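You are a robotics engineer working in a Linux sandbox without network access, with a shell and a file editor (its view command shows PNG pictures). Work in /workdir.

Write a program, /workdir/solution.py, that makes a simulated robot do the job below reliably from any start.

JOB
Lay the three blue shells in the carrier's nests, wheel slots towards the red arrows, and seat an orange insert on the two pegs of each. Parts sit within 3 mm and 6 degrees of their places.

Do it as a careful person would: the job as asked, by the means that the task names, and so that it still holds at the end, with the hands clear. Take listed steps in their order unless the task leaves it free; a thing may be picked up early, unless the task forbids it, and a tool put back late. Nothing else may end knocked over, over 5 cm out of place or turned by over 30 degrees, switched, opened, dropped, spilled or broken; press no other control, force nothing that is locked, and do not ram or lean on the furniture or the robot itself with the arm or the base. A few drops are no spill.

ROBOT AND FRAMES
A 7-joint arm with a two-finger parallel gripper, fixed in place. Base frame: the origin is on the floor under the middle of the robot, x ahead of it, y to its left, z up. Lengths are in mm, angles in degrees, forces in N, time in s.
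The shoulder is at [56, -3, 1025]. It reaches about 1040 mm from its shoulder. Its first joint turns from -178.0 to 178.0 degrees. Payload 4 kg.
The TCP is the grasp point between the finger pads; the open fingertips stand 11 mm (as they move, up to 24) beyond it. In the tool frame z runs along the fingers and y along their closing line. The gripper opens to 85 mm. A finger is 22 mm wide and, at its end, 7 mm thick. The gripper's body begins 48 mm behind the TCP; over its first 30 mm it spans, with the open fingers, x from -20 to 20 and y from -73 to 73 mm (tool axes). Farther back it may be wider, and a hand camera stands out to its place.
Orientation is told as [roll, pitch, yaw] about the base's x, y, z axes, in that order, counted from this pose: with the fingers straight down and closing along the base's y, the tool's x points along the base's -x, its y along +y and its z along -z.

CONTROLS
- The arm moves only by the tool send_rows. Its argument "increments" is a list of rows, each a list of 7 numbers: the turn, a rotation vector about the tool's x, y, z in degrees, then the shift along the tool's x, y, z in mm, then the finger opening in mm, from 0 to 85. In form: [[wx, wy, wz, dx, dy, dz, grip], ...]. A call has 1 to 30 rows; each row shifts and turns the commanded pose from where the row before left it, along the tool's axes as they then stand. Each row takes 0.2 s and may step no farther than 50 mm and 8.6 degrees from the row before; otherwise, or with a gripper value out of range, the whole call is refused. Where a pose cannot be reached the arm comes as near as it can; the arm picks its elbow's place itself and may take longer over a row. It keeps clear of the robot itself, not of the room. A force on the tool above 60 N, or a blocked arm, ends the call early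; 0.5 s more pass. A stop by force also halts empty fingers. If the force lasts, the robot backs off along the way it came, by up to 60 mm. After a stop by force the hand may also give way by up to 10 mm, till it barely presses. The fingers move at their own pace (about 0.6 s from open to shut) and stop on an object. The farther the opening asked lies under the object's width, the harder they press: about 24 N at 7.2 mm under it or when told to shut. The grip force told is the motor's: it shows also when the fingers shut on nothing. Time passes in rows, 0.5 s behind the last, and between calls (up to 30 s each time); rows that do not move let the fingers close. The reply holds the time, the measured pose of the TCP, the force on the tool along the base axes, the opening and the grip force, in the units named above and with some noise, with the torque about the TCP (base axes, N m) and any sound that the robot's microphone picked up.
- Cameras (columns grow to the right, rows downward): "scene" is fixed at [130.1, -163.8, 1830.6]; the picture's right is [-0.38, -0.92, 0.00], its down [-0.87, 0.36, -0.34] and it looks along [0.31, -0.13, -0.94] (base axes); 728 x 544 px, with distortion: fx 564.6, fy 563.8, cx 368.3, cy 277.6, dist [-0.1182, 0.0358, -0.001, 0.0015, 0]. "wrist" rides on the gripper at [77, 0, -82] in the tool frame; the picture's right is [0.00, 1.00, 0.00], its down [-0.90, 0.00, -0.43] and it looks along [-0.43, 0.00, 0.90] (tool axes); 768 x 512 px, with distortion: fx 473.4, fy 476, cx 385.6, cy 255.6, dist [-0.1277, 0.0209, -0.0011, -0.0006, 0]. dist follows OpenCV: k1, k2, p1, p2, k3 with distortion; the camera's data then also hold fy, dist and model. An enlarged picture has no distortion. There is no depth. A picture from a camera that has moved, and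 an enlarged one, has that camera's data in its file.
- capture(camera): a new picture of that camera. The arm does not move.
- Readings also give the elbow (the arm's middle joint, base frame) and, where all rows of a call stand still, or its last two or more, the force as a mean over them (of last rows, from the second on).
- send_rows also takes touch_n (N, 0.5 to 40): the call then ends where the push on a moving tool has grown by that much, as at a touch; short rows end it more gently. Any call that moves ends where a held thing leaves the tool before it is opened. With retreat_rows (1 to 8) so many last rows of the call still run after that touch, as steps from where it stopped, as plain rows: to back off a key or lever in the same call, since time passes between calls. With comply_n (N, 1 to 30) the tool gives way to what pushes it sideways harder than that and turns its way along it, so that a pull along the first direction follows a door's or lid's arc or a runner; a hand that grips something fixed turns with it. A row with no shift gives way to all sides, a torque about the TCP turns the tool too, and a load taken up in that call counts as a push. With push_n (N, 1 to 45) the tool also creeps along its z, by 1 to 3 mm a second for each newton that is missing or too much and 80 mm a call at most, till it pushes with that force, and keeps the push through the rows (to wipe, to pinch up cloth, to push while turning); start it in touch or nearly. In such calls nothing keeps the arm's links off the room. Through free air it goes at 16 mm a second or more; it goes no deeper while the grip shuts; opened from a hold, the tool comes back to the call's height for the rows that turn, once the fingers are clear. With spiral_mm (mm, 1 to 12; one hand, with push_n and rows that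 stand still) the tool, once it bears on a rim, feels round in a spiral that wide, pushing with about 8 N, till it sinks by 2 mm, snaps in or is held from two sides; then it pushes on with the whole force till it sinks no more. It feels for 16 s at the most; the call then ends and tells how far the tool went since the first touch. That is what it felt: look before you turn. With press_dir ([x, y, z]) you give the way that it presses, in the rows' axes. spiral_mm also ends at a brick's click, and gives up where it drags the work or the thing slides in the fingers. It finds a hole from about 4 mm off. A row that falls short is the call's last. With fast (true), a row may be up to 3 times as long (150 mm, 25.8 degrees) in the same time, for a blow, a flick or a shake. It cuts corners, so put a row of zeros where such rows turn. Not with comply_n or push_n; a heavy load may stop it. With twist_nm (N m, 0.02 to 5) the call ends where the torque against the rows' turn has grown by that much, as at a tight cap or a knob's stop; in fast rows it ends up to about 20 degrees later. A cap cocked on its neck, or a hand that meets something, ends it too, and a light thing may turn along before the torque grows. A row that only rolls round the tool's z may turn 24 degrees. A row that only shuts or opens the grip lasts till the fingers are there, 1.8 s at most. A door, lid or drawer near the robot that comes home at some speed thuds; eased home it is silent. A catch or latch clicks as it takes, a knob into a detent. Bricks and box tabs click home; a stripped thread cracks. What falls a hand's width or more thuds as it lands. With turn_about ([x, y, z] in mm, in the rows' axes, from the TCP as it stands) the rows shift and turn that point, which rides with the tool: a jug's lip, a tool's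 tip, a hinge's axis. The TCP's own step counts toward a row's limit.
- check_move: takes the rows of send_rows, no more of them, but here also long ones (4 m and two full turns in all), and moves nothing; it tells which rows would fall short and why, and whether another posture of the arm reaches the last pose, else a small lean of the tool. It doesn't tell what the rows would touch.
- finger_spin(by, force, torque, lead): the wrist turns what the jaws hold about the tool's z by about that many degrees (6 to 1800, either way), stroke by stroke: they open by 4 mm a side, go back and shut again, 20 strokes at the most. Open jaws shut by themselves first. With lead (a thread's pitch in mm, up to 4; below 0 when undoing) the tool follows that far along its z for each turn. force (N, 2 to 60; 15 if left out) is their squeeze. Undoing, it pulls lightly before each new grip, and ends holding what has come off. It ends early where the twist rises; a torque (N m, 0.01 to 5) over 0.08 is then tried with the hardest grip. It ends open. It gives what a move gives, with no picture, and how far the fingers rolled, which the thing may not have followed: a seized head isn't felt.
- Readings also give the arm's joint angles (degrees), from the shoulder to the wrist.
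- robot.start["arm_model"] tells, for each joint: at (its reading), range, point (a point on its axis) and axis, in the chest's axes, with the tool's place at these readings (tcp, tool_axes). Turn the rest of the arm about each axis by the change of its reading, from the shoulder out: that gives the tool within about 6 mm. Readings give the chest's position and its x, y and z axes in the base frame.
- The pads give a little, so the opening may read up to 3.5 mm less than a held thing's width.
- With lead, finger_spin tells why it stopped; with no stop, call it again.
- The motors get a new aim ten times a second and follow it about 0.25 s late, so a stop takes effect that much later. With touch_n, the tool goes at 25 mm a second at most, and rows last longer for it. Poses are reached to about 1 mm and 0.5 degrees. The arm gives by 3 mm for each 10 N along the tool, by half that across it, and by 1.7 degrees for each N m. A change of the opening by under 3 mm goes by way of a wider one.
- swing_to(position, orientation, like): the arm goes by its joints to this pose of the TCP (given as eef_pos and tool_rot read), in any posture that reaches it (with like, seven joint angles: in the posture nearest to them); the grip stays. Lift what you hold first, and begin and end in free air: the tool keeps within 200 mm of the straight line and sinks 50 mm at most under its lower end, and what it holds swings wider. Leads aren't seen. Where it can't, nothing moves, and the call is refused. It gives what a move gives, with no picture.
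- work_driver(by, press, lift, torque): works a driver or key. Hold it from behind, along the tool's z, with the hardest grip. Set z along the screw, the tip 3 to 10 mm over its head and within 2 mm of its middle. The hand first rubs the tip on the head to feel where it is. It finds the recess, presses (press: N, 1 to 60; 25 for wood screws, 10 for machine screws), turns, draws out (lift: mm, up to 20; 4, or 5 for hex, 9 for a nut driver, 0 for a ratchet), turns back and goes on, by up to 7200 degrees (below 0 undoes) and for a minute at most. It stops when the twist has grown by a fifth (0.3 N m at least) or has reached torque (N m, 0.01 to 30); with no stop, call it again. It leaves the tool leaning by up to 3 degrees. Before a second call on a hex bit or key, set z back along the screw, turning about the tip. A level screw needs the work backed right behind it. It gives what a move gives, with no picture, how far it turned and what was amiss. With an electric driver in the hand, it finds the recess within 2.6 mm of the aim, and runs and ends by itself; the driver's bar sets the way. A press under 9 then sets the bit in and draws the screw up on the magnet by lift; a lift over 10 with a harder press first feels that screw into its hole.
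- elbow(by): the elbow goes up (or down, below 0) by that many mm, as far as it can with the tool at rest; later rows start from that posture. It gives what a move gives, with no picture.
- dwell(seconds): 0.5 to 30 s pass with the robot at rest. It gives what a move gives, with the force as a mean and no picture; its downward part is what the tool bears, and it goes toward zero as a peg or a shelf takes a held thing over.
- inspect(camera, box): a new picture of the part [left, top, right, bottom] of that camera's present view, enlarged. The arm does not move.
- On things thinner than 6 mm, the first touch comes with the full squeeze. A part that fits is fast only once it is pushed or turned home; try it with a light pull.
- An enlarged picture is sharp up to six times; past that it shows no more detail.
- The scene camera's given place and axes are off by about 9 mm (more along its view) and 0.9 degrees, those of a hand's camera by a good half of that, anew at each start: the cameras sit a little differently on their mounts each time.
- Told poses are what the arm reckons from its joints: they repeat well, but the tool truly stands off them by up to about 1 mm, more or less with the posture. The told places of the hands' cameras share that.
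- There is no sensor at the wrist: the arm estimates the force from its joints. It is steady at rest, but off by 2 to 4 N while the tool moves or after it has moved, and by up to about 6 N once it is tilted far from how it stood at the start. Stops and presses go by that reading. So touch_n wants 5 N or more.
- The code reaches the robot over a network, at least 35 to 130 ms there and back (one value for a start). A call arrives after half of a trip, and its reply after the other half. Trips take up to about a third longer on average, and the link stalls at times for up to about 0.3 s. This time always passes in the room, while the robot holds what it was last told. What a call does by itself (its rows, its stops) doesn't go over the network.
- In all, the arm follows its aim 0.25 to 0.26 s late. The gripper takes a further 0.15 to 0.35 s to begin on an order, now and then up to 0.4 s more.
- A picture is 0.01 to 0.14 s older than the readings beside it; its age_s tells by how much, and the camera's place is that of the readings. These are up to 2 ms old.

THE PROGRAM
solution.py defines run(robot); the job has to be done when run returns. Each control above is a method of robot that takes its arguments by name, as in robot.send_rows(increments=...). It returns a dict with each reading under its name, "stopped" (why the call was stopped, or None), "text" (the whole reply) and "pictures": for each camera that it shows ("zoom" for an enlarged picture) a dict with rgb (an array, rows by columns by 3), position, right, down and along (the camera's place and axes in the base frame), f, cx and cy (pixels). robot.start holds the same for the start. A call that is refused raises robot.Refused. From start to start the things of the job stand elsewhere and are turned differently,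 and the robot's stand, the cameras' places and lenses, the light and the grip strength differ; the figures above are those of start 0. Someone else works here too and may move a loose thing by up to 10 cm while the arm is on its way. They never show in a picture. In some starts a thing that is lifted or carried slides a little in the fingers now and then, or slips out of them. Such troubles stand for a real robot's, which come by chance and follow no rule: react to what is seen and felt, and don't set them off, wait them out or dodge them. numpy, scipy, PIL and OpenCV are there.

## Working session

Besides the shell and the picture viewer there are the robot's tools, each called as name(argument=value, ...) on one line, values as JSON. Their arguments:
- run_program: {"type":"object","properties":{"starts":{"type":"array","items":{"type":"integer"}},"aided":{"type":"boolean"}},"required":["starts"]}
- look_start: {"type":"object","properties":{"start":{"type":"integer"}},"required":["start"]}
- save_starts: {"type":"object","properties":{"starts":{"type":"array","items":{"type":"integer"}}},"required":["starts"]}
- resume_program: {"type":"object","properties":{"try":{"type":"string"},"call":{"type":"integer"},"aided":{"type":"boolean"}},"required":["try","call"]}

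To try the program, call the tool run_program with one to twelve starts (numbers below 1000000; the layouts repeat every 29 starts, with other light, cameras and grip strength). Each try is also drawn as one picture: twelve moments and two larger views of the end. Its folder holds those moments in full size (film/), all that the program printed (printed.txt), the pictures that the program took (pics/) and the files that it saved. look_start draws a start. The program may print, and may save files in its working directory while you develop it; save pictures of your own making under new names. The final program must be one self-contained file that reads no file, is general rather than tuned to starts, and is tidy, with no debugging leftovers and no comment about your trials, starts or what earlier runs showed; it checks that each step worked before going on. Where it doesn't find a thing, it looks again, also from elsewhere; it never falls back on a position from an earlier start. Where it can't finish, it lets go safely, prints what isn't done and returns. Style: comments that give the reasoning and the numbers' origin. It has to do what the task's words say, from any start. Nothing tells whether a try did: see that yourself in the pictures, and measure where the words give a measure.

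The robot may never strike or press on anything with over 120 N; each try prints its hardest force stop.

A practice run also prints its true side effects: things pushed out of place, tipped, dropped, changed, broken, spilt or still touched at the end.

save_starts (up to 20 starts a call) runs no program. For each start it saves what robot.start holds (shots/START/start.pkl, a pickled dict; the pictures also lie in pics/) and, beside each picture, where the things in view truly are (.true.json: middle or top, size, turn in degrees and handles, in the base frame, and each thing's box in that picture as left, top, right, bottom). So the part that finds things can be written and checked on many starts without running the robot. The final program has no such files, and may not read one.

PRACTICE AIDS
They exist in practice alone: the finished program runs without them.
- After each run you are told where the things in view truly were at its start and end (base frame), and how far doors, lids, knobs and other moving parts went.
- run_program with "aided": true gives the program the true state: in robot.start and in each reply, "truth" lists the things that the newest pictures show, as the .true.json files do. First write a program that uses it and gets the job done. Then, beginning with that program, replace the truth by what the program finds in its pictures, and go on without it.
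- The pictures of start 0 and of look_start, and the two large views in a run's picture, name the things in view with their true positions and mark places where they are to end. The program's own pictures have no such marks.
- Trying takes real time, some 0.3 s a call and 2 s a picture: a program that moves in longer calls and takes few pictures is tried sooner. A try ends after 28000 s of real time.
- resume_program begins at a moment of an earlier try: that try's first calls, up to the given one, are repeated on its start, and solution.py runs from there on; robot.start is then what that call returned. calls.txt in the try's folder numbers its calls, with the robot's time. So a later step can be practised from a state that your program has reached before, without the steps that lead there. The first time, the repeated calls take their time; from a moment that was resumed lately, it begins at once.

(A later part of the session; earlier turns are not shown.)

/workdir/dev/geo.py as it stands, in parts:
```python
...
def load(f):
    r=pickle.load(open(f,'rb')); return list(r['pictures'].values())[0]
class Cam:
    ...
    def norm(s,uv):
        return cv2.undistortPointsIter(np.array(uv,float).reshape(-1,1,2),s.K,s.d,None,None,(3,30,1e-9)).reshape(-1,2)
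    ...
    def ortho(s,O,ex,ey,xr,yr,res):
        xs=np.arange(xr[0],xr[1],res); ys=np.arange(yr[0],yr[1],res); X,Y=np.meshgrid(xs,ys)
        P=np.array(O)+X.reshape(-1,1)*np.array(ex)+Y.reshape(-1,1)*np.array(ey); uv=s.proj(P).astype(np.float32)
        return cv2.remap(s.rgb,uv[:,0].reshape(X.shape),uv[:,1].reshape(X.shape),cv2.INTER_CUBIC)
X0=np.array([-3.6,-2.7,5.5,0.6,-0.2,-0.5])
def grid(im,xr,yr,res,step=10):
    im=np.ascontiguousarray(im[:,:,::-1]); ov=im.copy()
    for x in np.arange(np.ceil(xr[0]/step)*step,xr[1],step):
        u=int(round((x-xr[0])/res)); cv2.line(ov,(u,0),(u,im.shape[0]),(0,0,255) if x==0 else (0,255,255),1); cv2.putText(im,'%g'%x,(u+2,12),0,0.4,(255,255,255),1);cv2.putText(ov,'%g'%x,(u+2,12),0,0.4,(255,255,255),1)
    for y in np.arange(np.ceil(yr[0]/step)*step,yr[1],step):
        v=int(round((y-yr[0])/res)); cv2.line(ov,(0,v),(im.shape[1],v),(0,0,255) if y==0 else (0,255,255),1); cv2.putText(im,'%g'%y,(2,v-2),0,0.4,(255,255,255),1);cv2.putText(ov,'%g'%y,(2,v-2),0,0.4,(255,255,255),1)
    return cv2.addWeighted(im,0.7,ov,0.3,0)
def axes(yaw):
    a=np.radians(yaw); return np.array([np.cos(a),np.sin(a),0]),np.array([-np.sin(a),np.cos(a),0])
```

View /tmp/a.png

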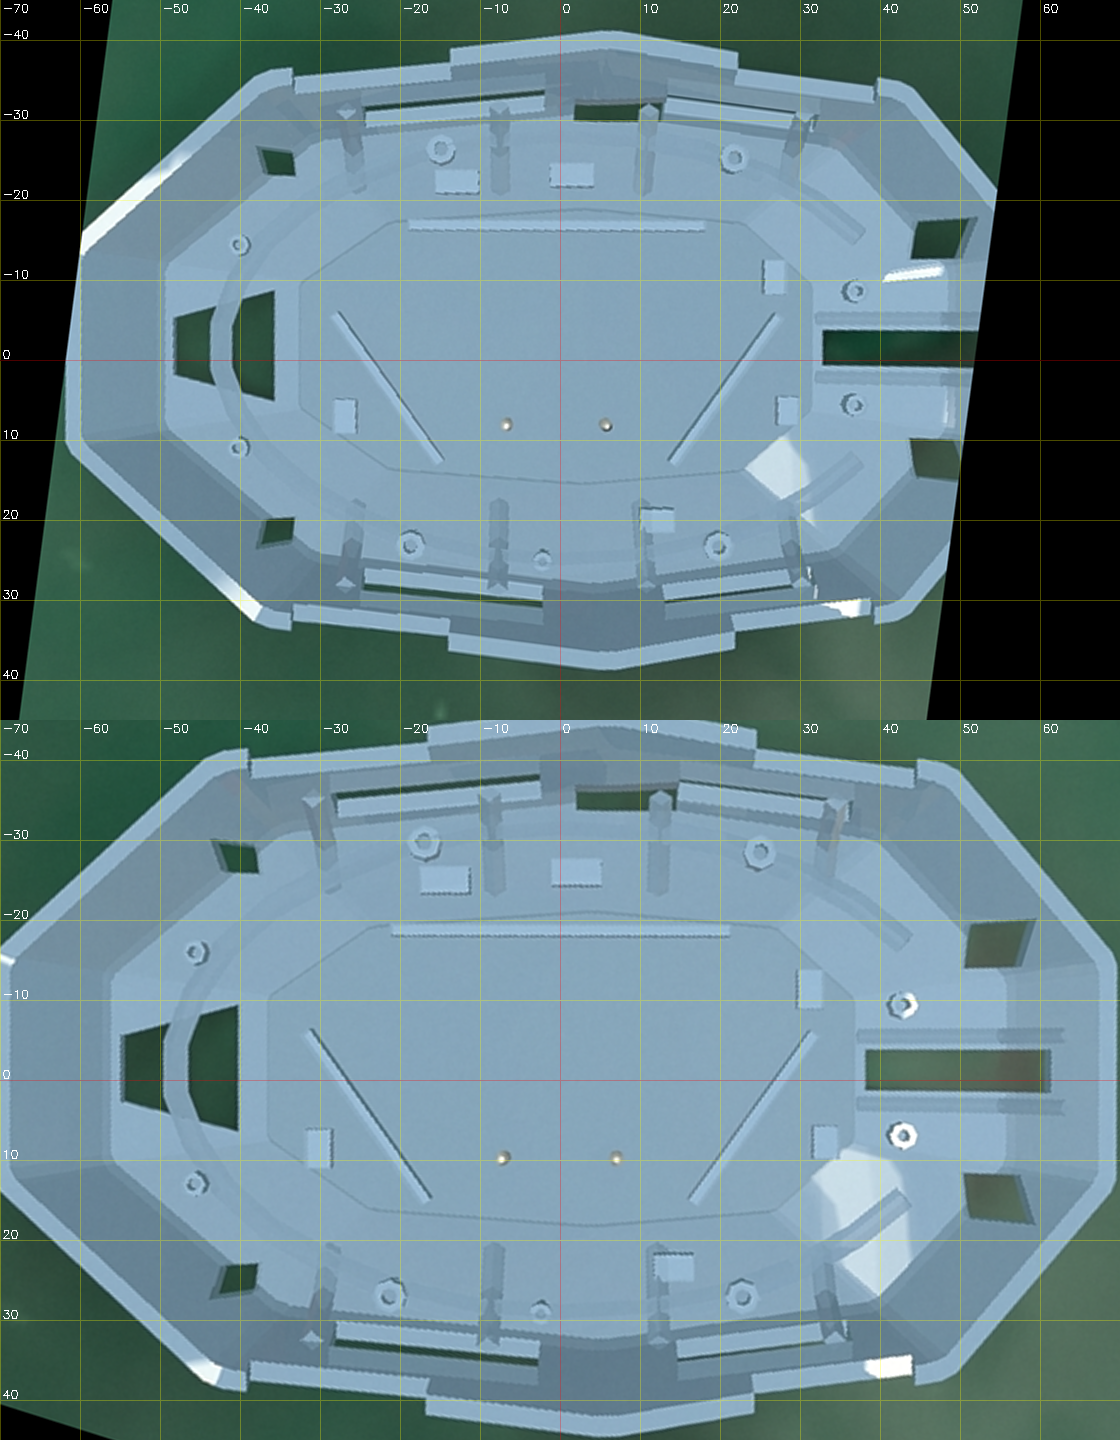

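```bash
cd /workdir; python3 -c "
import sys; sys.path.insert(0,'dev')
from geo import *
ex,ey=axes(0)
c=Cam(load('runs/005_start0/c04.pkl'),X0)
xr,yr=(-80,80),(-60,60)
a=grid(c.ortho([505,-75,777],ex,ey,xr,yr,0.2),xr,yr,0.2)
c=Cam(load('runs/005_start0/c03.pkl'),X0)
b=grid(c.ortho([505,-75,777],ex,ey,xr,yr,0.2),xr,yr,0.2)
ex,ey=axes(-82)
xr,yr=(-32,32),(-20,20)
c=Cam(load('runs/005_start0/i02z.pkl'),X0)
d=grid(c.ortho([438,156,782],ex,ey,xr,yr,0.08),xr,yr,0.08,5)
c=Cam(load('runs/005_start0/i05z.pkl'),X0)
e=grid(c.ortho([438,156,782],ex,ey,xr,yr,0.08),xr,yr,0.08,5)
cv2.imwrite('/tmp/a.png',np.vstack([np.hstack([a,b]),np.hstack([d,e])]))
ims=[load(f'runs/005_start0/{n}.pkl')['rgb'][:,:,::-1] for n in ['i01z','i04z','i06z','i09z']]
cv2.imwrite('/tmp/b.png',np.vstack([np.hstack(ims[:2]),np.hstack(ims[2:])]))"
```

```text
(no output)
```

View /tmp/a.png

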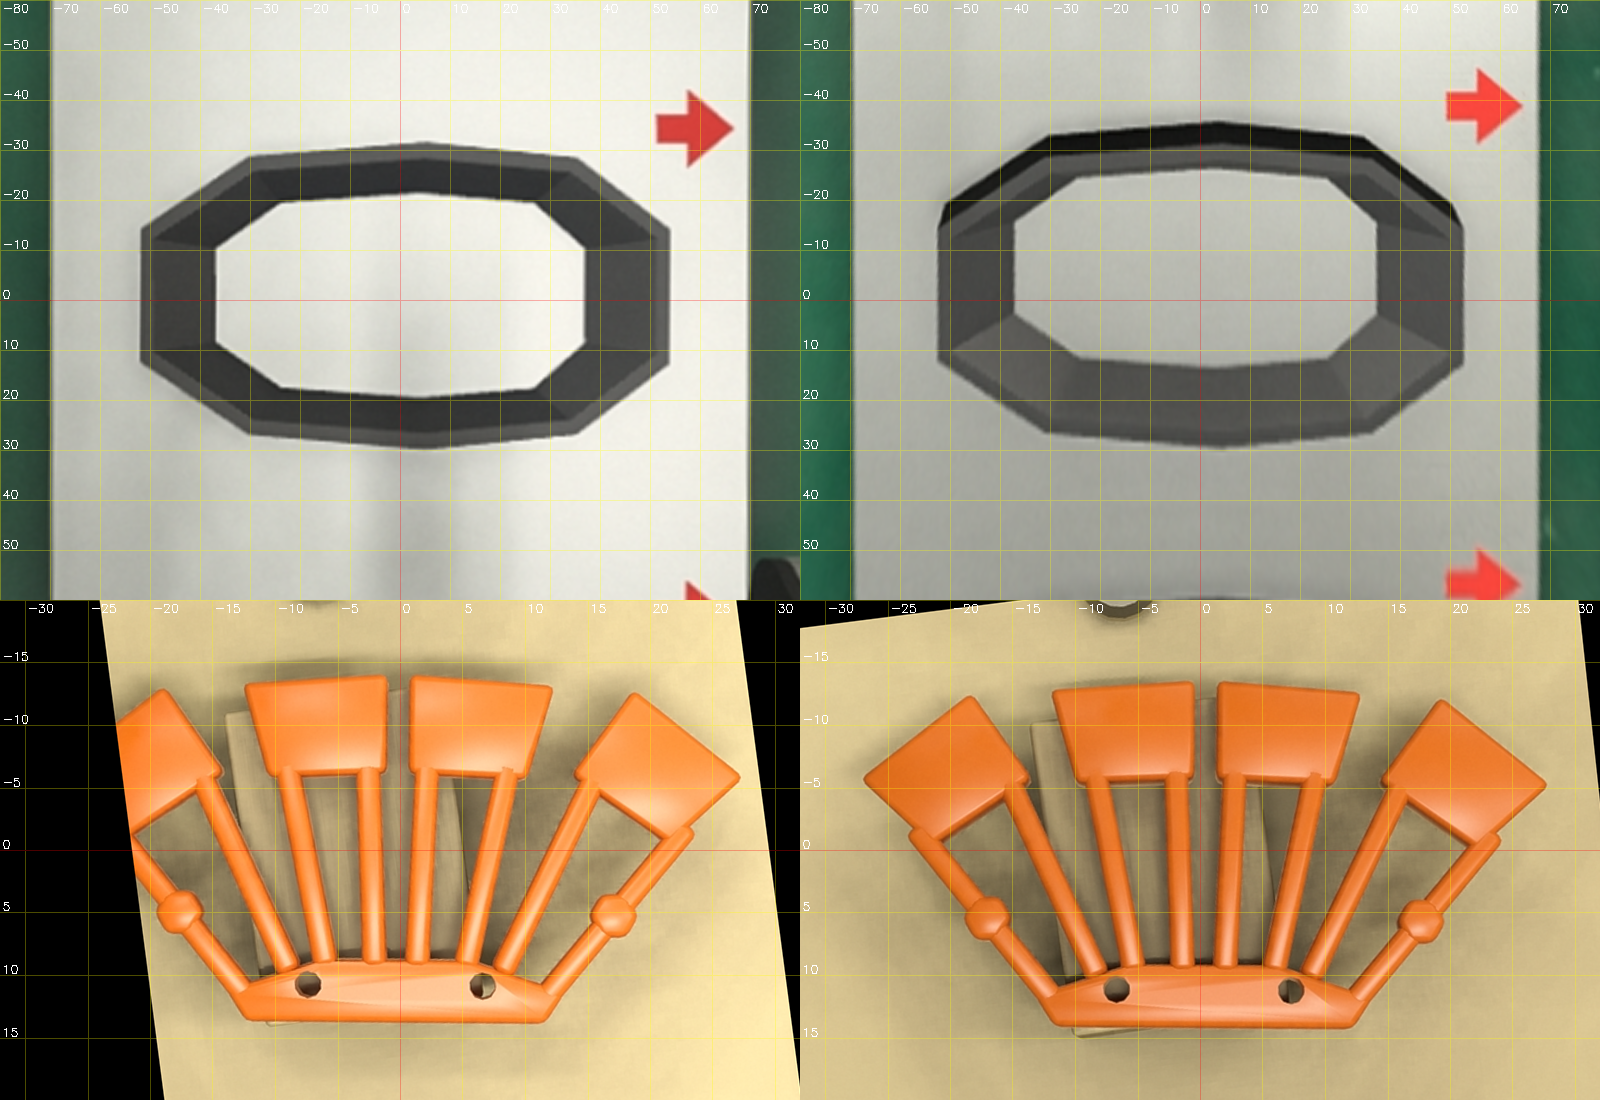

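View /tmp/b.png

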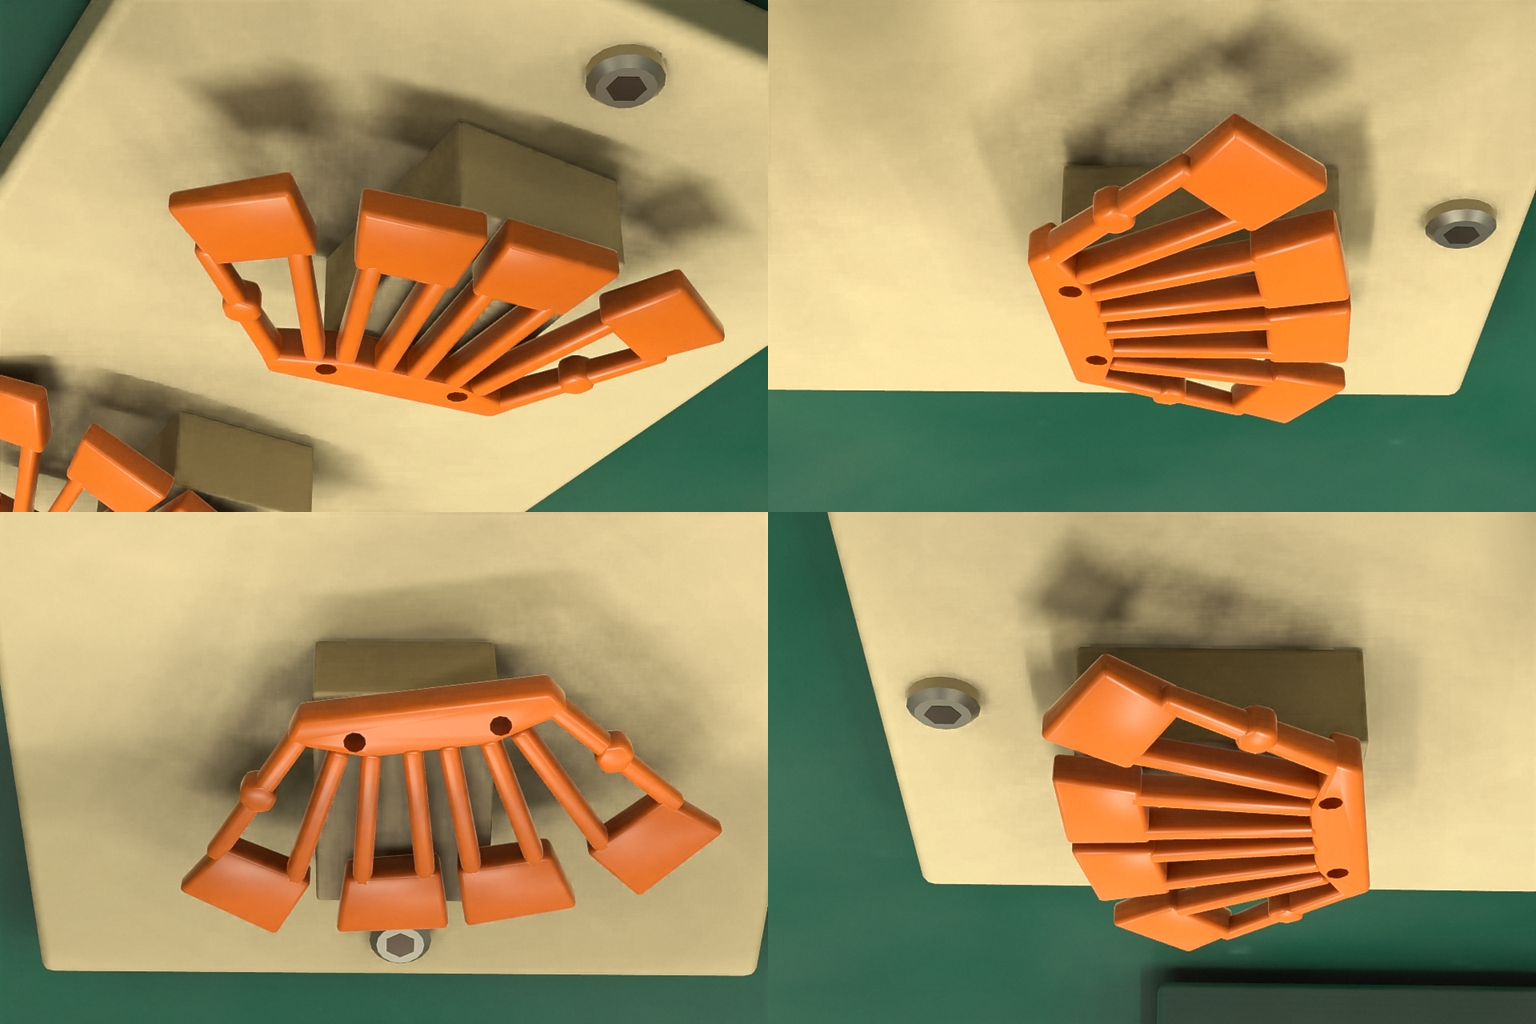

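```bash
cd /workdir; cat > dev/vis.py <<'EOF'
import numpy as np, cv2
from scipy.spatial.transform import Rotation as Rot

def pose(R=np.eye(3), p=(0, 0, 0)):
    T = np.eye(4); T[:3, :3] = R; T[:3, 3] = p; return T
def nudge(x):
    return pose(Rot.from_rotvec(x[3:6], degrees=True).as_matrix(), x[:3])
def apply(T, P):
    return np.asarray(P, float) @ T[:3, :3].T + T[:3, 3]
inv = np.linalg.inv

class View:
    def __init__(self, pic, tool):
        self.rgb = pic['rgb'].astype(np.float32); self.tool = tool
        self.f = np.array([pic['f'], pic.get('fy', pic['f'])]); self.c = np.array([pic['cx'], pic['cy']])
        self.dist = np.array(pic.get('dist', np.zeros(5)), float); self.cache = {}
    def project(self, P):
        z = np.maximum(P[:, 2], 1.0)
        x, y = P[:, 0] / z, P[:, 1] / z
        k1, k2, p1, p2, k3 = self.dist
        r = np.minimum(x * x + y * y, 2.0)
        a = 1 + r * (k1 + r * (k2 + r * k3))
        return np.c_[x * a + 2 * p1 * x * y + p2 * (r + 2 * x * x), y * a + p1 * (r + 2 * y * y) + 2 * p2 * x * y] * self.f + self.c
    def layer(self, tone):
        if tone not in self.cache:
            self.cache[tone] = cv2.GaussianBlur(tone(self.rgb), (0, 0), 0.8)
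        return self.cache[tone]

def dark(c): return -c.mean(2) / 255
def blue(c): return (c[..., 2] - c[..., 1]) / (c[..., 2] + c[..., 1] + 30)
def orange(c): return (c[..., 0] - c[..., 1]) / (c[..., 0] + c[..., 1] + 30)

def depth_in(hull, pts):
    e = np.roll(hull, -1, 0) - hull
    n = np.c_[-e[:, 1], e[:, 0]] / (np.linalg.norm(e, axis=1)[:, None] + 1e-12)
    return (pts @ n.T - np.sum(hull * n, 1)).min(1)

class Shape:
    def __init__(self, tone, step, solids, holes=()):
        self.tone, self.step = tone, step
        self.parts = [np.array(s, float) for s in solids] + [np.array(r, float) for h in holes for r in h]
        self.group = [-1] * len(solids) + [k for k, h in enumerate(holes) for r in h]
    def outline(self, T):
        hulls = []; out = []
        for V in self.parts:
            q = apply(T, V); q = q[:, :2] / q[:, 2:]
            i = cv2.convexHull(q.astype(np.float32), returnPoints=False).ravel(); hulls.append((i, q[i]))
        for k, (V, (i, _)) in enumerate(zip(self.parts, hulls)):
            j = np.roll(i, -1); n = np.maximum(1, np.round(np.linalg.norm(V[i] - V[j], axis=1) / self.step)).astype(int)
            e = np.repeat(np.arange(len(i)), n); t = (np.arange(n.sum()) - np.repeat(np.cumsum(n) - n, n) + .5) / n[e]
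            a, b = (i[e], j[e]) if self.group[k] < 0 else (j[e], i[e])
            out.append(np.c_[np.full(len(e), k), a, b, t])
        S = np.vstack(out); P, D = self.points(S); q = apply(T, P); z = q[:, 2]; q = q[:, :2] / q[:, 2:]
        keep = np.ones(len(S), bool); g = np.array(self.group)[S[:, 0].astype(int)]
        for k, (_, h) in enumerate(hulls):
            m = (g == self.group[k]) & (S[:, 0] != k); d = depth_in(h, q[m]) * z[m]
            keep[m] &= (d < -0.2) if self.group[k] < 0 else (d > 0.05)
        return S[keep]
    def points(self, S):
        off = np.cumsum([0] + [len(v) for v in self.parts]); V = np.vstack(self.parts); k = off[S[:, 0].astype(int)]
        A, B = V[k + S[:, 1].astype(int)], V[k + S[:, 2].astype(int)]
        return A + (B - A) * S[:, 3:], B - A

def match(view, shape, T, reach):
    S = shape.outline(T); P, D = shape.points(S)
    Pc = apply(T, P); u = view.project(Pc)
    t = view.project(apply(T, P + 0.01 * D)) - u; t /= np.linalg.norm(t, axis=1)[:, None] + 1e-12
    n = np.c_[t[:, 1], -t[:, 0]]
    r = int(np.clip(np.ceil(reach * view.f[0] / np.median(Pc[:, 2])), 3, 60))
    h, w = view.rgb.shape[:2]
    ok = (u[:, 0] > 3) & (u[:, 0] < w - 4) & (u[:, 1] > 3) & (u[:, 1] < h - 4)
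    S, u, t, n = S[ok], u[ok], t[ok], n[ok]
    if len(S) == 0: return S, u, n, np.zeros(0)
    s = np.arange(-r - 1, r + 2); prof = 0
    for side in (-1, 0, 1):
        g = (u[:, None] + s[None, :, None] * n[:, None] + side * t[:, None]).astype(np.float32)
        prof = prof + cv2.remap(view.layer(shape.tone), g[..., 0], g[..., 1], cv2.INTER_LINEAR, borderMode=cv2.BORDER_REPLICATE) / 3
    fall = prof[:, :-2] - prof[:, 2:]
    k = np.argmax(fall * np.exp(-0.5 * (s[1:-1] / r) ** 2), 1); kk = np.clip(k, 1, 2 * r - 1); i = np.arange(len(k))
    a, b, c = fall[i, kk - 1], fall[i, kk], fall[i, kk + 1]
    at = kk - r + np.clip(0.5 * (a - c) / np.minimum(a - 2 * b + c, -1e-6), -1, 1)
    wgt = np.clip(b / (np.percentile(b, 70) + 1e-6), 0, 1) ** 2 * (k == kk)
    return S, u + at[:, None] * n, n, wgt

def mirror(xy, axis=1):
    xy = np.array(xy, float); m = xy[::-1].copy(); m[:, axis] *= -1; return np.vstack([xy, m])
def ring(xy, z): return np.c_[np.array(xy, float), np.full(len(xy), z)]
def prism(xy, z0, z1): return np.vstack([ring(xy, z0), ring(xy, z1)])
def circle(x, y, r, n=12):
    a = np.arange(n) * 2 * np.pi / n; return np.c_[x + r * np.cos(a), y + r * np.sin(a)]
def rod(a, b, z, r):
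    a, b = np.array([*a, z]), np.array([*b, z]); side = np.cross(b - a, [0, 0, 1]) / np.linalg.norm(b - a)
    c = circle(0, 0, r); o = c[:, :1] * side + c[:, 1:] * [0, 0, 1]; return np.vstack([a + o, b + o])
EOF
cat > dev/fitgeo.py <<'EOF'
import sys; sys.path.insert(0,'dev')
from vis import *
import pickle, glob
from geo import load
a=np.radians(25.47)
NOM=pose(np.array([[0,1,0],[-np.cos(a),0,-np.sin(a)],[-np.sin(a),0,np.cos(a)]]).T,[76.9,0,-81.4])
def mkview(f):
    w=load(f); R=np.array([w['right'],w['down'],w['along']]).T; U,_,V=np.linalg.svd(R)
    v=View(w,pose(U@V,w['position'])@inv(NOM)); v.name=f.split('/')[-1][:-4]; return v
def flat(x,y,z,yaw): return pose(Rot.from_euler('z',yaw,degrees=True).as_matrix(),[x,y,z])
def ba(P,sig,items,reaches,show=True):
    """P: dict name->array; sig: dict name->prior sigma (missing: fixed); items: (view, shapefn, Tfn, deps)"""
    P0={k:np.array(v,float).copy() for k,v in P.items()}; P={k:v.copy() for k,v in P0.items()}
    off={};n=0
    for k in sig: off[k]=n; n+=P[k].size
    for reach in reaches:
        H=np.zeros((n,n)); g=np.zeros(n); allr=[]
        for v,sf,Tf,deps in items:
            S,q,nr,w=match(v,sf(P),Tf(P),reach)
            if len(S)<5: continue
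            def r(sh,T): return np.sum((v.project(apply(T,sh.points(S)[0]))-q)*nr,1)
            sh=sf(P);T=Tf(P);r0=r(sh,T); sc=max(0.4,reach*v.f[0]/abs(T[2,3])/4); w=w/(1+(r0/sc)**2)**2/ (0.5**2*4)
            allr.append(r0[w>0.1]); cols=[];J=[]
            for k in deps:
                if k not in sig: continue
                for i in range(P[k].size):
                    P[k].flat[i]+=1e-3; J.append((r(sf(P) if k.startswith('g') else sh,Tf(P))-r0)/1e-3); P[k].flat[i]-=1e-3; cols.append(off[k]+i)
            J=np.array(J).T; H[np.ix_(cols,cols)]+=J.T@(J*w[:,None]); g[cols]+=J.T@(w*r0)
        for k in sig:
            s=np.broadcast_to(sig[k],P[k].shape).ravel(); i=off[k]+np.arange(P[k].size); H[i,i]+=1/s**2; g[i]+=(P[k]-P0[k]).ravel()/s**2
        d=-np.linalg.solve(H,g)
        for k in sig: P[k]+=d[off[k]:off[k]+P[k].size].reshape(P[k].shape)
        if show: print(reach,np.median(abs(np.concatenate(allr))).round(3),len(np.concatenate(allr)))
    return P
def draw(v,sh,T,im=None,reach=1,z=1):
    im=cv2.resize(v.rgb[:,:,::-1].astype(np.uint8),None,fx=z,fy=z,interpolation=cv2.INTER_CUBIC) if im is None else im
    S=sh.outline(T); u=v.project(apply(T,sh.points(S)[0]))
    for p in u: cv2.circle(im,tuple(int(round(((c+.5)*z-.5)*16)) for c in p),14,(255,0,255),-1,cv2.LINE_AA,4)
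    return im
def carrier(P):
    o=mirror(P['g_no']); b=mirror(P['g_nb']); t=mirror(P['g_nt']); h,pitch=P['g_c']
    return Shape(dark,3,[prism(o+[0,k*pitch],0,h) for k in (-1,0,1)],[[ring(b+[0,k*pitch],0),ring(t+[0,k*pitch],h)] for k in (-1,0,1)])
def fingers(P):
    w,yi,yo,zt=P['g_f']
    return Shape(dark,1,[prism([(-w,s*yi),(w,s*yi),(w,s*yo),(-w,s*yo)],zt-20,zt) for s in (-1,1)])
def insert(P):
    ztop,zr,rr,hr=P['g_iz']; sol=[]
    for s in (1,-1):
        m=np.array([s,1])
        sol+=[prism(P['g_p1']*m,0,ztop),prism(P['g_p2']*m,0,ztop)]
        sol+=[rod(r[:2]*m,r[2:]*m,zr,rr) for r in P['g_rod']]
        sol+=[prism(circle(*(P['g_knob'][:2]*m),P['g_knob'][2],8),*P['g_knob'][3:])]
    sol.append(prism(mirror(P['g_sp'],0),0,ztop))
    return Shape(orange,0.7,sol)
def iholes(P):
    return Shape(lambda c:0,0.5,[],[[ring(circle(s*P['g_h'][0],P['g_h'][1],P['g_h'][2]),P['g_h'][3])] for s in (1,-1)])
def red(c): return c[...,0]/255
def iholes(P):
    return Shape(red,0.5,[],[[ring(circle(s*P['g_h'][0],P['g_h'][1],P['g_h'][2]),P['g_h'][3])] for s in (1,-1)])
def shell(P):
    r0,r1,r2=[ring(mirror(P[k]),z) for k,z in zip(('g_s0','g_s1','g_s2'),(0,P['g_sz'][0],P['g_sz'][1]))]
    hn=(P['g_sz'][2]-P['g_sz'][0])/(P['g_sz'][1]-P['g_sz'][0]); rn=r1+(r2-r1)*hn
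    sol=[np.vstack([r0,r1,rn])]
    def piece(a,b):
        i=int(a); out=[]
        for R in (rn,r2):
            for t in (a-i,b-i):
                q=R[i]+(R[(i+1)%10]-R[i])*t; out+=[q,q*[0.96,0.95,1]]
        return np.array(out)
    n=P['g_sn']
    for a,b in [(0,1),(1,1+n[0]),(1+n[1],2),(2,2+n[2]),(2+n[3],3),(3,4)]:
        q=piece(a,b); sol+=[q,q*[1,-1,1]]
    sol+=[piece(4,5),piece(9,10)]
    return Shape(blue,2,sol)
if __name__=='__main__':
    D='runs/005_start0/'
    P=dict(mount=[-3.6,-2.7,5.5,0.6,-0.2,-0.5],car=[505,-76,768,0],ins=[438,156,778,-82],sh=[452,-297,760,-7],
      g_no=[(-52,13.3),(-30.3,27.8),(5,30.6),(35.3,27.6),(54,13.3)],g_nb=[(-38.2,9.8),(-24.7,19.1),(4,21.2),(28,19.1),(38.4,9.8)],g_nt=[(-49.5,11.5),(-28.5,25),(5,27.5),(33.5,25),(51.3,11.5)],g_c=[9.5,96],
      g_iz=[3.8,2.8,0.95,0],g_p1=[(1,-13.7),(12.3,-12.9),(10,-5.4),(1,-5.9)],g_p2=[(18.9,-12.3),(27.3,-5.5),(21.5,-0.5),(14,-5.8)],
      g_rod=[(1.5,9.5,2.2,-6.5),(5.4,9.5,8.8,-6.5),(8.3,10,15.8,-5.3),(11.8,12,22.8,-1.5)],g_knob=[17.3,5.2,1.8,1.6,4.0],g_sp=[(11.8,13.9),(12.6,12.8),(11.6,11.0),(5,8.8)],g_h=[7,11,1.03,3.8],
      g_s0=[(-38,9.5),(-24.5,19),(4,21),(28,19),(38,9.5)],g_s1=[(-55,12),(-33,31),(5,34),(38,30.5),(55,12)],g_s2=[(-61.8,12),(-37.3,34.6),(5.7,40),(43,33.5),(62,13)],g_sz=[12,28,23],g_sn=[0.09,0.545,0.44,0.9])
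    sig={k:1.5 for k in P}; sig['mount']=[5,5,5,.5,.5,.5]; items=[]
    for k in ('car','ins','sh'): sig[k]=3
    sig['g_sn']=0.05; sig['g_sz']=3; sig['g_nt']=0.5; sig['g_s1']=3
    for f in sorted(glob.glob(D+'c??.pkl')+glob.glob(D+'i??z.pkl')+glob.glob(D+'s??z.pkl')+glob.glob(D+'s??.pkl')):
        v=mkview(f); e='e'+v.name.rstrip('z'); P[e]=np.zeros(6); sig[e]=[.5,.5,.5,.07,.07,.07]
        def mk(o,v=v,e=e): return lambda P: inv(v.tool@nudge(P[e])@NOM@nudge(P['mount']))@flat(*P[o])
        if v.name[0]=='c': items.append((v,carrier,mk('car'),['mount','car',e,'g_no','g_nb','g_nt','g_c']))
        if v.name[0]=='i':
            items.append((v,insert,mk('ins'),['mount','ins',e,'g_iz','g_p1','g_p2','g_rod','g_knob','g_sp']))
            items.append((v,iholes,mk('ins'),['mount','ins',e,'g_h']))
        if v.name[0]=='s' and v.name[-1]=='z': items.append((v,shell,mk('sh'),['mount','sh',e,'g_s0','g_s1','g_s2','g_sz','g_sn']))
    s1={k:s for k,s in sig.items() if k[0]!='g'}
    P1=ba(P,s1,items,[3,3,2,2,1.5,1])
    P2=ba(P1,sig,items,[2,1.5,1,1,0.7,0.5,0.5,0.4])
    np.set_printoptions(suppress=True,precision=2,linewidth=200)
    for k,v in P2.items(): print(k,v.round(2).tolist())
    pickle.dump(P2,open('dev/geo.pkl','wb'))
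    ims=[draw(v,sf(P2),Tf(P2)) for v,sf,Tf,_ in items if v.name in('c03','i01z','s05z','s08z') and sf is not iholes]
    cv2.imwrite('/tmp/a.png',np.vstack([np.hstack(ims[:2]),np.hstack(ims[2:])]))
EOF
time python3 dev/fitgeo.py
```

```text
3 2.072 7813
3 1.032 8277
2 0.868 7767
2 0.844 7742
1.5 0.772 7264
1 0.644 6467
2 0.833 7623
1.5 0.511 8127
1 0.42 7922
1 0.352 8167
0.7 0.261 7723
0.5 0.193 7079
0.5 0.165 7100
0.4 0.146 6828
mount [-4.94, -3.77, 6.3, 0.32, 0.16, -0.33]
car [504.88, -75.82, 770.44, -0.02]
ins [437.88, 155.92, 778.52, -81.64]
sh [452.15, -297.32, 760.57, -6.94]
g_no [[-52.04, 13.36], [-30.36, 27.91], [5.06, 30.72], [35.21, 27.7], [53.68, 13.56]]
g_nb [[-37.57, 9.6], [-24.22, 18.91], [4.16, 20.92], [27.55, 18.94], [37.95, 9.66]]
g_nt [[-49.5, 11.5], [-28.5, 25.0], [5.0, 27.49], [33.5, 25.0], [51.3, 11.5]]
g_c [5.55, 95.44]
g_iz [2.63, 2.19, 1.01, 0.0]
g_p1 [[0.94, -13.8], [12.37, -12.97], [10.36, -5.66], [0.85, -5.77]]
g_p2 [[18.81, -12.61], [27.57, -5.88], [21.8, -0.5], [14.04, -5.95]]
g_rod [[1.68, 9.51, 2.36, -6.49], [5.56, 9.53, 8.83, -6.49], [8.4, 10.05, 15.61, -5.39], [11.84, 12.03, 23.05, -1.77]]
g_knob [17.35, 5.31, 1.81, 0.52, 2.78]
g_sp [[11.37, 13.95], [12.11, 13.68], [13.32, 11.42], [5.29, 8.75]]
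g_h [6.94, 10.97, 1.06, 3.42]
g_s0 [[-38.0, 9.5], [-24.46, 18.6], [4.0, 20.84], [28.04, 19.27], [38.0, 9.5]]
g_s1 [[-55.52, 14.14], [-32.83, 31.21], [4.44, 34.23], [38.6, 30.84], [56.01, 12.99]]
g_s2 [[-61.81, 12.54], [-37.43, 35.1], [5.94, 39.97], [42.76, 33.28], [62.03, 11.91]]
g_sz [11.61, 27.12, 23.71]
g_sn [0.07, 0.53, 0.42, 0.89]
ec00 [0.9, 0.34, -0.19, -0.02, 0.07, -0.02]
ec01 [0.27, 0.51, -0.7, -0.03, 0.03, -0.01]
ec02 [1.2, -0.06, 0.29, 0.0, 0.1, -0.04]
ec03 [0.97, -0.53, -0.62, 0.05, 0.03, 0.03]
ec04 [-0.11, 0.03, 0.08, -0.0, 0.01, -0.01]
ec05 [0.58, -0.28, -0.28, 0.02, 0.03, 0.0]
ec06 [0.28, -0.0, -0.02, -0.0, 0.01, 0.0]
ec07 [0.59, 0.12, 0.13, -0.01, 0.03, 0.0]
ec08 [1.03, -0.37, 0.02, 0.0, 0.06, 0.03]
ec09 [-0.23, 0.21, 0.17, -0.01, -0.0, -0.01]
ei00 [-0.3, 0.02, 0.5, -0.01, 0.07, 0.09]
ei01 [-0.36, -0.41, -0.34, 0.01, 0.04, 0.02]
ei02 [-0.23, 0.26, 0.76, 0.05, -0.05, 0.01]
ei03 [-0.14, 0.1, 0.22, -0.07, -0.03, -0.01]
ei04 [-0.59, -0.1, -0.42, -0.11, -0.09, 0.13]
ei05 [-0.64, 0.08, 0.02, -0.04, 0.01, -0.06]
ei06 [0.15, -0.04, -0.62, -0.01, -0.19, -0.03]
ei07 [0.27, 0.29, -0.1, 0.0, -0.0, -0.0]
ei08 [-0.06, -0.18, 0.16, 0.06, -0.01, 0.0]
ei09 [-0.18, -0.06, 0.18, 0.13, -0.08, -0.14]
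es00 [-0.0, 0.0, 0.18, -0.0, 0.0, -0.0]
es01 [-0.47, -0.22, 0.05, 0.01, -0.01, 0.0]
es02 [0.43, 0.31, -0.72, -0.0, 0.02, 0.0]
es03 [-0.37, 0.14, 0.38, -0.0, -0.01, -0.0]
es04 [-0.26, -0.8, -0.16, 0.03, -0.02, -0.01]
es05 [-0.41, -0.25, 0.04, -0.0, 0.0, 0.02]
es06 [-0.8, 0.2, -0.47, -0.02, -0.04, -0.02]
es07 [-0.11, 0.03, -0.14, -0.02, 0.01, 0.06]
es08 [-0.35, 0.05, 0.27, 0.01, -0.01, -0.03]
es09 [0.01, -0.1, -0.11, 0.01, -0.01, -0.02]
es10 [-0.09, -0.26, -0.13, 0.01, 0.01, -0.01]
es11 [-0.6, 0.72, 0.91, -0.04, 0.03, 0.01]
esa [-0.38, 0.22, 0.63, -0.01, -0.0, 0.01]
real	0m10.463s
user	0m15.980s
sys	0m0.419s
```

View /tmp/a.png

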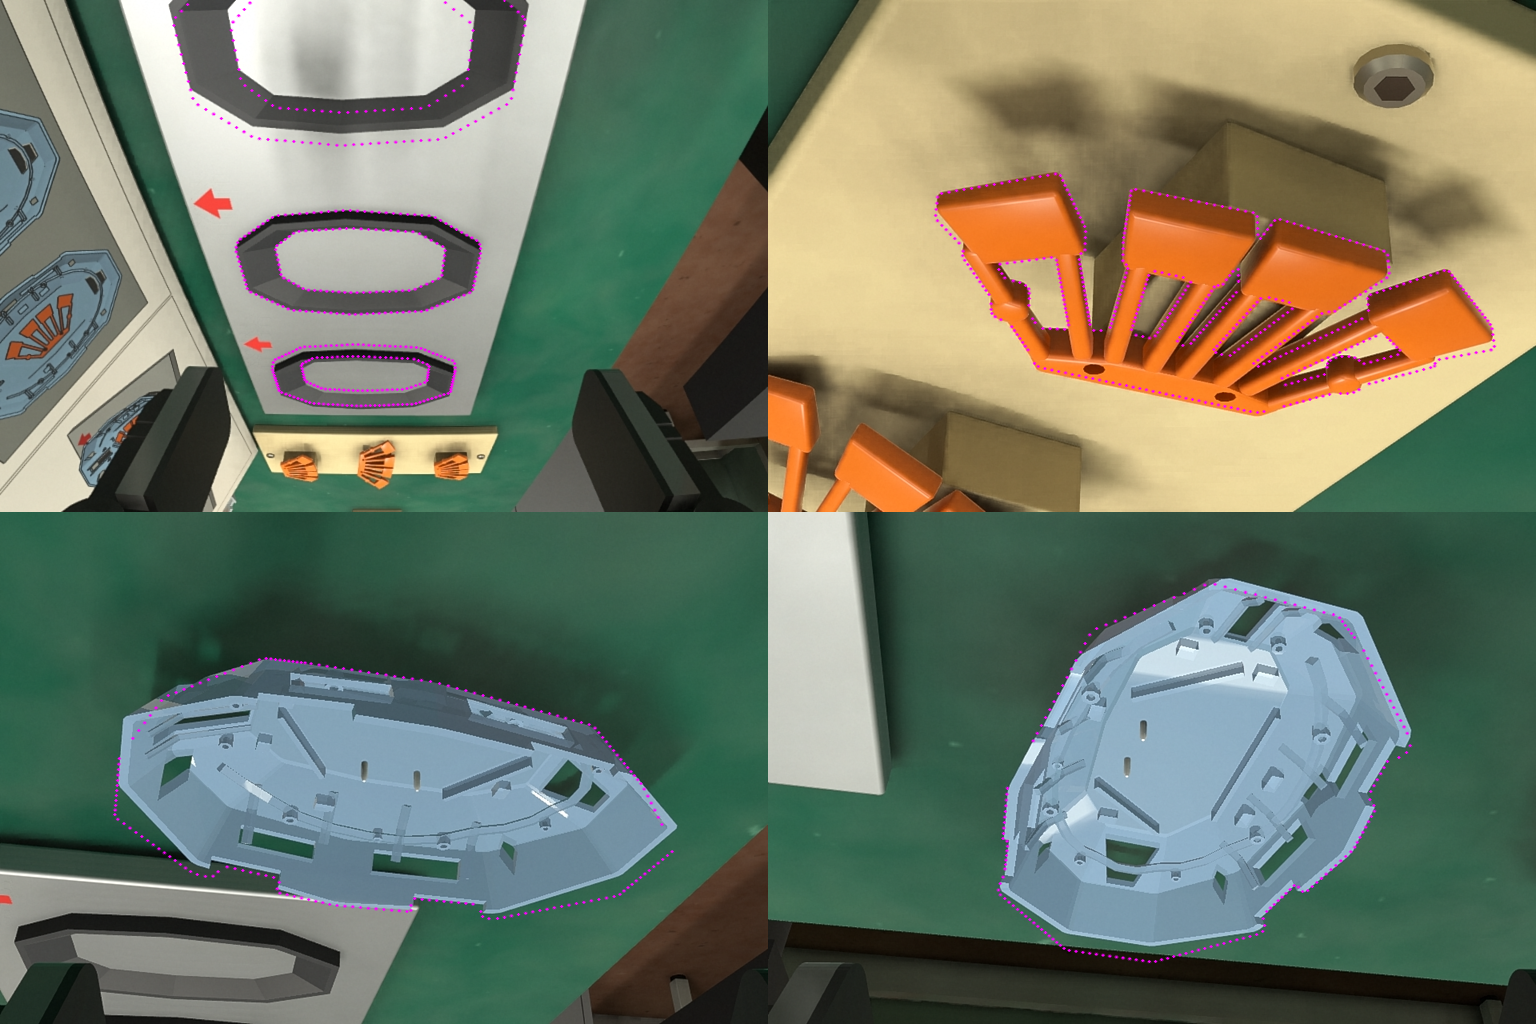

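```bash
cd /workdir; python3 - <<'EOF'
s=open('dev/fitgeo.py').read()
s=s.replace("ztop,zr,rr,hr=P['g_iz']; sol=[]","ztop,zr,rr,zb,zs,zr2=P['g_iz']; sol=[]")
s=s.replace("prism(P['g_p1']*m,0,ztop),prism(P['g_p2']*m,0,ztop)","prism(P['g_p1']*m,zb,ztop),prism(P['g_p2']*m,zb,ztop)")
s=s.replace("rod(r[:2]*m,r[2:]*m,zr,rr) for","rod(r[:2]*m,r[2:]*m,zr,rr)+np.repeat([[0,0,0],[0,0,zr2]],12,0) for")
s=s.replace("mirror(P['g_sp'],0),0,ztop","mirror(P['g_sp'],0),0,zs")
s=s.replace("g_iz=[3.8,2.8,0.95,0]","g_iz=[3.5,2.6,0.95,0,3.6,0]").replace("g_c=[9.5,96]","g_c=[7,100]").replace("car=[505,-76,768,0]","car=[505,-76,770,0]")
s=s.replace("""    hn=(P['g_sz'][2]-P['g_sz'][0])/(P['g_sz'][1]-P['g_sz'][0]); rn=r1+(r2-r1)*hn
""","""    r2[:,2]=np.r_[P['g_rz'],P['g_rz'][::-1]]
    hn=1-P['g_sz'][2]/(r2[:,2:]-r1[:,2:]); rn=r1+(r2-r1)*hn
""").replace("g_sz=[12,28,23]","g_sz=[11.5,28,3.6],g_rz=[23,26,27.5,26,23]").replace("'g_sz','g_sn']))","'g_sz','g_sn','g_rz']))")
s=s.replace("mount=[-3.6,-2.7,5.5,0.6,-0.2,-0.5]","mount=[-4.5,-3.5,6,0.4,0,-0.4]").replace("sig['g_sn']=0.05;","sig['g_sn']=0.05; sig['g_rz']=5;")
s=s.replace("[2,1.5,1,1,0.7,0.5,0.5,0.4]","[3,3,3,2,2,2,1.5,1.5,1,1,1,0.7,0.7,0.5,0.5,0.5,0.4,0.4]").replace("print(k,v.round(2).tolist())","print(k,v.round(2).tolist(),end='\\n' if k[0]!='e' else ' ')")
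open('dev/fitgeo.py','w').write(s)
EOF
time python3 dev/fitgeo.py | tail -24
```

```text
0.4 0.101 10309
0.4 0.101 10324
mount [-4.97, -3.39, 8.16, 0.4, 0.18, -0.45]
car [504.85, -75.63, 770.15, 0.09]
ins [437.28, 155.93, 778.5, -81.54]
sh [451.59, -297.23, 761.08, -6.86]
g_no [[-51.7, 13.27], [-30.19, 27.7], [5.09, 30.52], [35.04, 27.52], [53.38, 13.47]]
g_nb [[-37.33, 9.52], [-24.06, 18.78], [4.18, 20.78], [27.37, 18.81], [37.73, 9.57]]
g_nt [[-49.5, 11.5], [-28.5, 25.06], [4.99, 27.57], [33.5, 25.02], [51.3, 11.5]]
g_c [5.49, 99.64]
g_iz [2.42, 2.86, 1.0, 0.01, 3.03, -1.32]
g_p1 [[0.92, -13.0], [12.28, -12.18], [10.29, -4.91], [0.82, -5.06]]
g_p2 [[18.65, -11.79], [27.27, -5.14], [21.57, 0.24], [13.83, -5.22]]
g_rod [[1.79, 6.85, 2.51, -9.76], [5.79, 8.63, 9.17, -7.87], [8.05, 11.04, 17.49, -8.92], [10.07, 14.46, 22.88, -1.04]]
g_knob [17.16, 5.93, 1.78, 0.52, 2.78]
g_sp [[11.57, 14.43], [13.27, 12.23], [12.81, 11.83], [5.34, 9.47]]
g_h [6.86, 11.53, 1.05, 3.39]
g_s0 [[-38.0, 9.5], [-24.44, 18.31], [4.03, 20.62], [28.01, 19.33], [38.0, 9.5]]
g_s1 [[-56.04, 11.79], [-32.41, 29.58], [4.85, 32.58], [36.66, 29.3], [55.18, 13.86]]
g_s2 [[-62.9, 12.83], [-37.31, 34.5], [5.96, 39.37], [43.25, 33.43], [62.92, 12.77]]
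g_sz [10.43, 28.0, 2.61]
g_rz [20.73, 25.58, 27.63, 24.66, 18.75]
g_sn [0.09, 0.54, 0.43, 0.91]
ec00 [0.94, 0.38, -0.09, -0.02, 0.14, -0.03] ec01 [0.26, 0.57, -0.7, -0.02, 0.12, -0.03] ec02 [1.41, 0.01, 0.11, -0.0, 0.22, -0.02] ec03 [1.42, -0.61, -1.01, 0.05, -0.01, 0.03] ec04 [-0.19, -0.06, 0.08, 0.01, -0.03, -0.02] ec05 [0.6, -0.39, -0.19, 0.03, -0.01, -0.01] ec06 [0.23, 0.04, 0.05, 0.0, -0.0, 0.01] ec07 [0.63, 0.17, 0.26, -0.04, 0.01, 0.01] ec08 [1.42, -0.3, -0.12, -0.03, 0.01, 0.06] ec09 [-0.19, 0.24, 0.01, -0.05, -0.01, -0.01] ei00 [-0.14, 0.11, 0.3, -0.0, -0.05, 0.06] ei01 [-0.17, -0.38, -0.45, -0.03, -0.02, 0.04] ei02 [-0.25, 0.2, 0.74, 0.05, -0.04, -0.0] ei03 [0.03, 0.07, 0.02, -0.04, -0.07, -0.04] ei04 [-0.34, -0.24, -0.79, -0.13, -0.05, 0.14] ei05 [-0.5, -0.01, 0.14, -0.04, -0.0, -0.03] ei06 [0.06, -0.11, -0.18, 0.01, -0.12, -0.05] ei07 [0.48, 0.34, -0.11, -0.01, 0.0, 0.02] ei08 [0.22, -0.2, 0.11, -0.01, -0.04, 0.06] ei09 [-0.0, 0.05, 0.38, 0.14, -0.08, -0.17] es00 [-0.28, 0.04, 0.28, -0.0, 0.01, 0.02] es01 [-0.92, -0.27, 0.14, -0.02, 0.01, 0.01] es02 [-0.5, 0.05, -0.09, 0.01, -0.03, -0.03] es03 [-0.41, 0.32, 0.48, 0.02, -0.01, -0.0] es04 [-0.64, -0.23, -0.28, 0.03, -0.03, -0.03] es05 [-0.67, -0.19, -0.33, 0.04, -0.01, -0.03] es06 [-0.44, -0.01, -0.28, 0.03, -0.02, 0.02] es07 [0.22, 0.11, -0.04, -0.01, 0.02, 0.02] es08 [-0.81, 0.15, 0.4, 0.05, 0.03, 0.01] es09 [-0.35, 0.07, -0.06, 0.01, -0.01, -0.01] es10 [-0.47, 0.17, -0.01, -0.02, 0.02, 0.01] es11 [-0.57, -0.34, 0.48, 0.0, 0.06, 0.01] esa [-0.09, 0.26, 0.77, -0.01, -0.0, -0.0] 
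real	0m20.320s
user	0m37.475s
sys	0m0.291s
```

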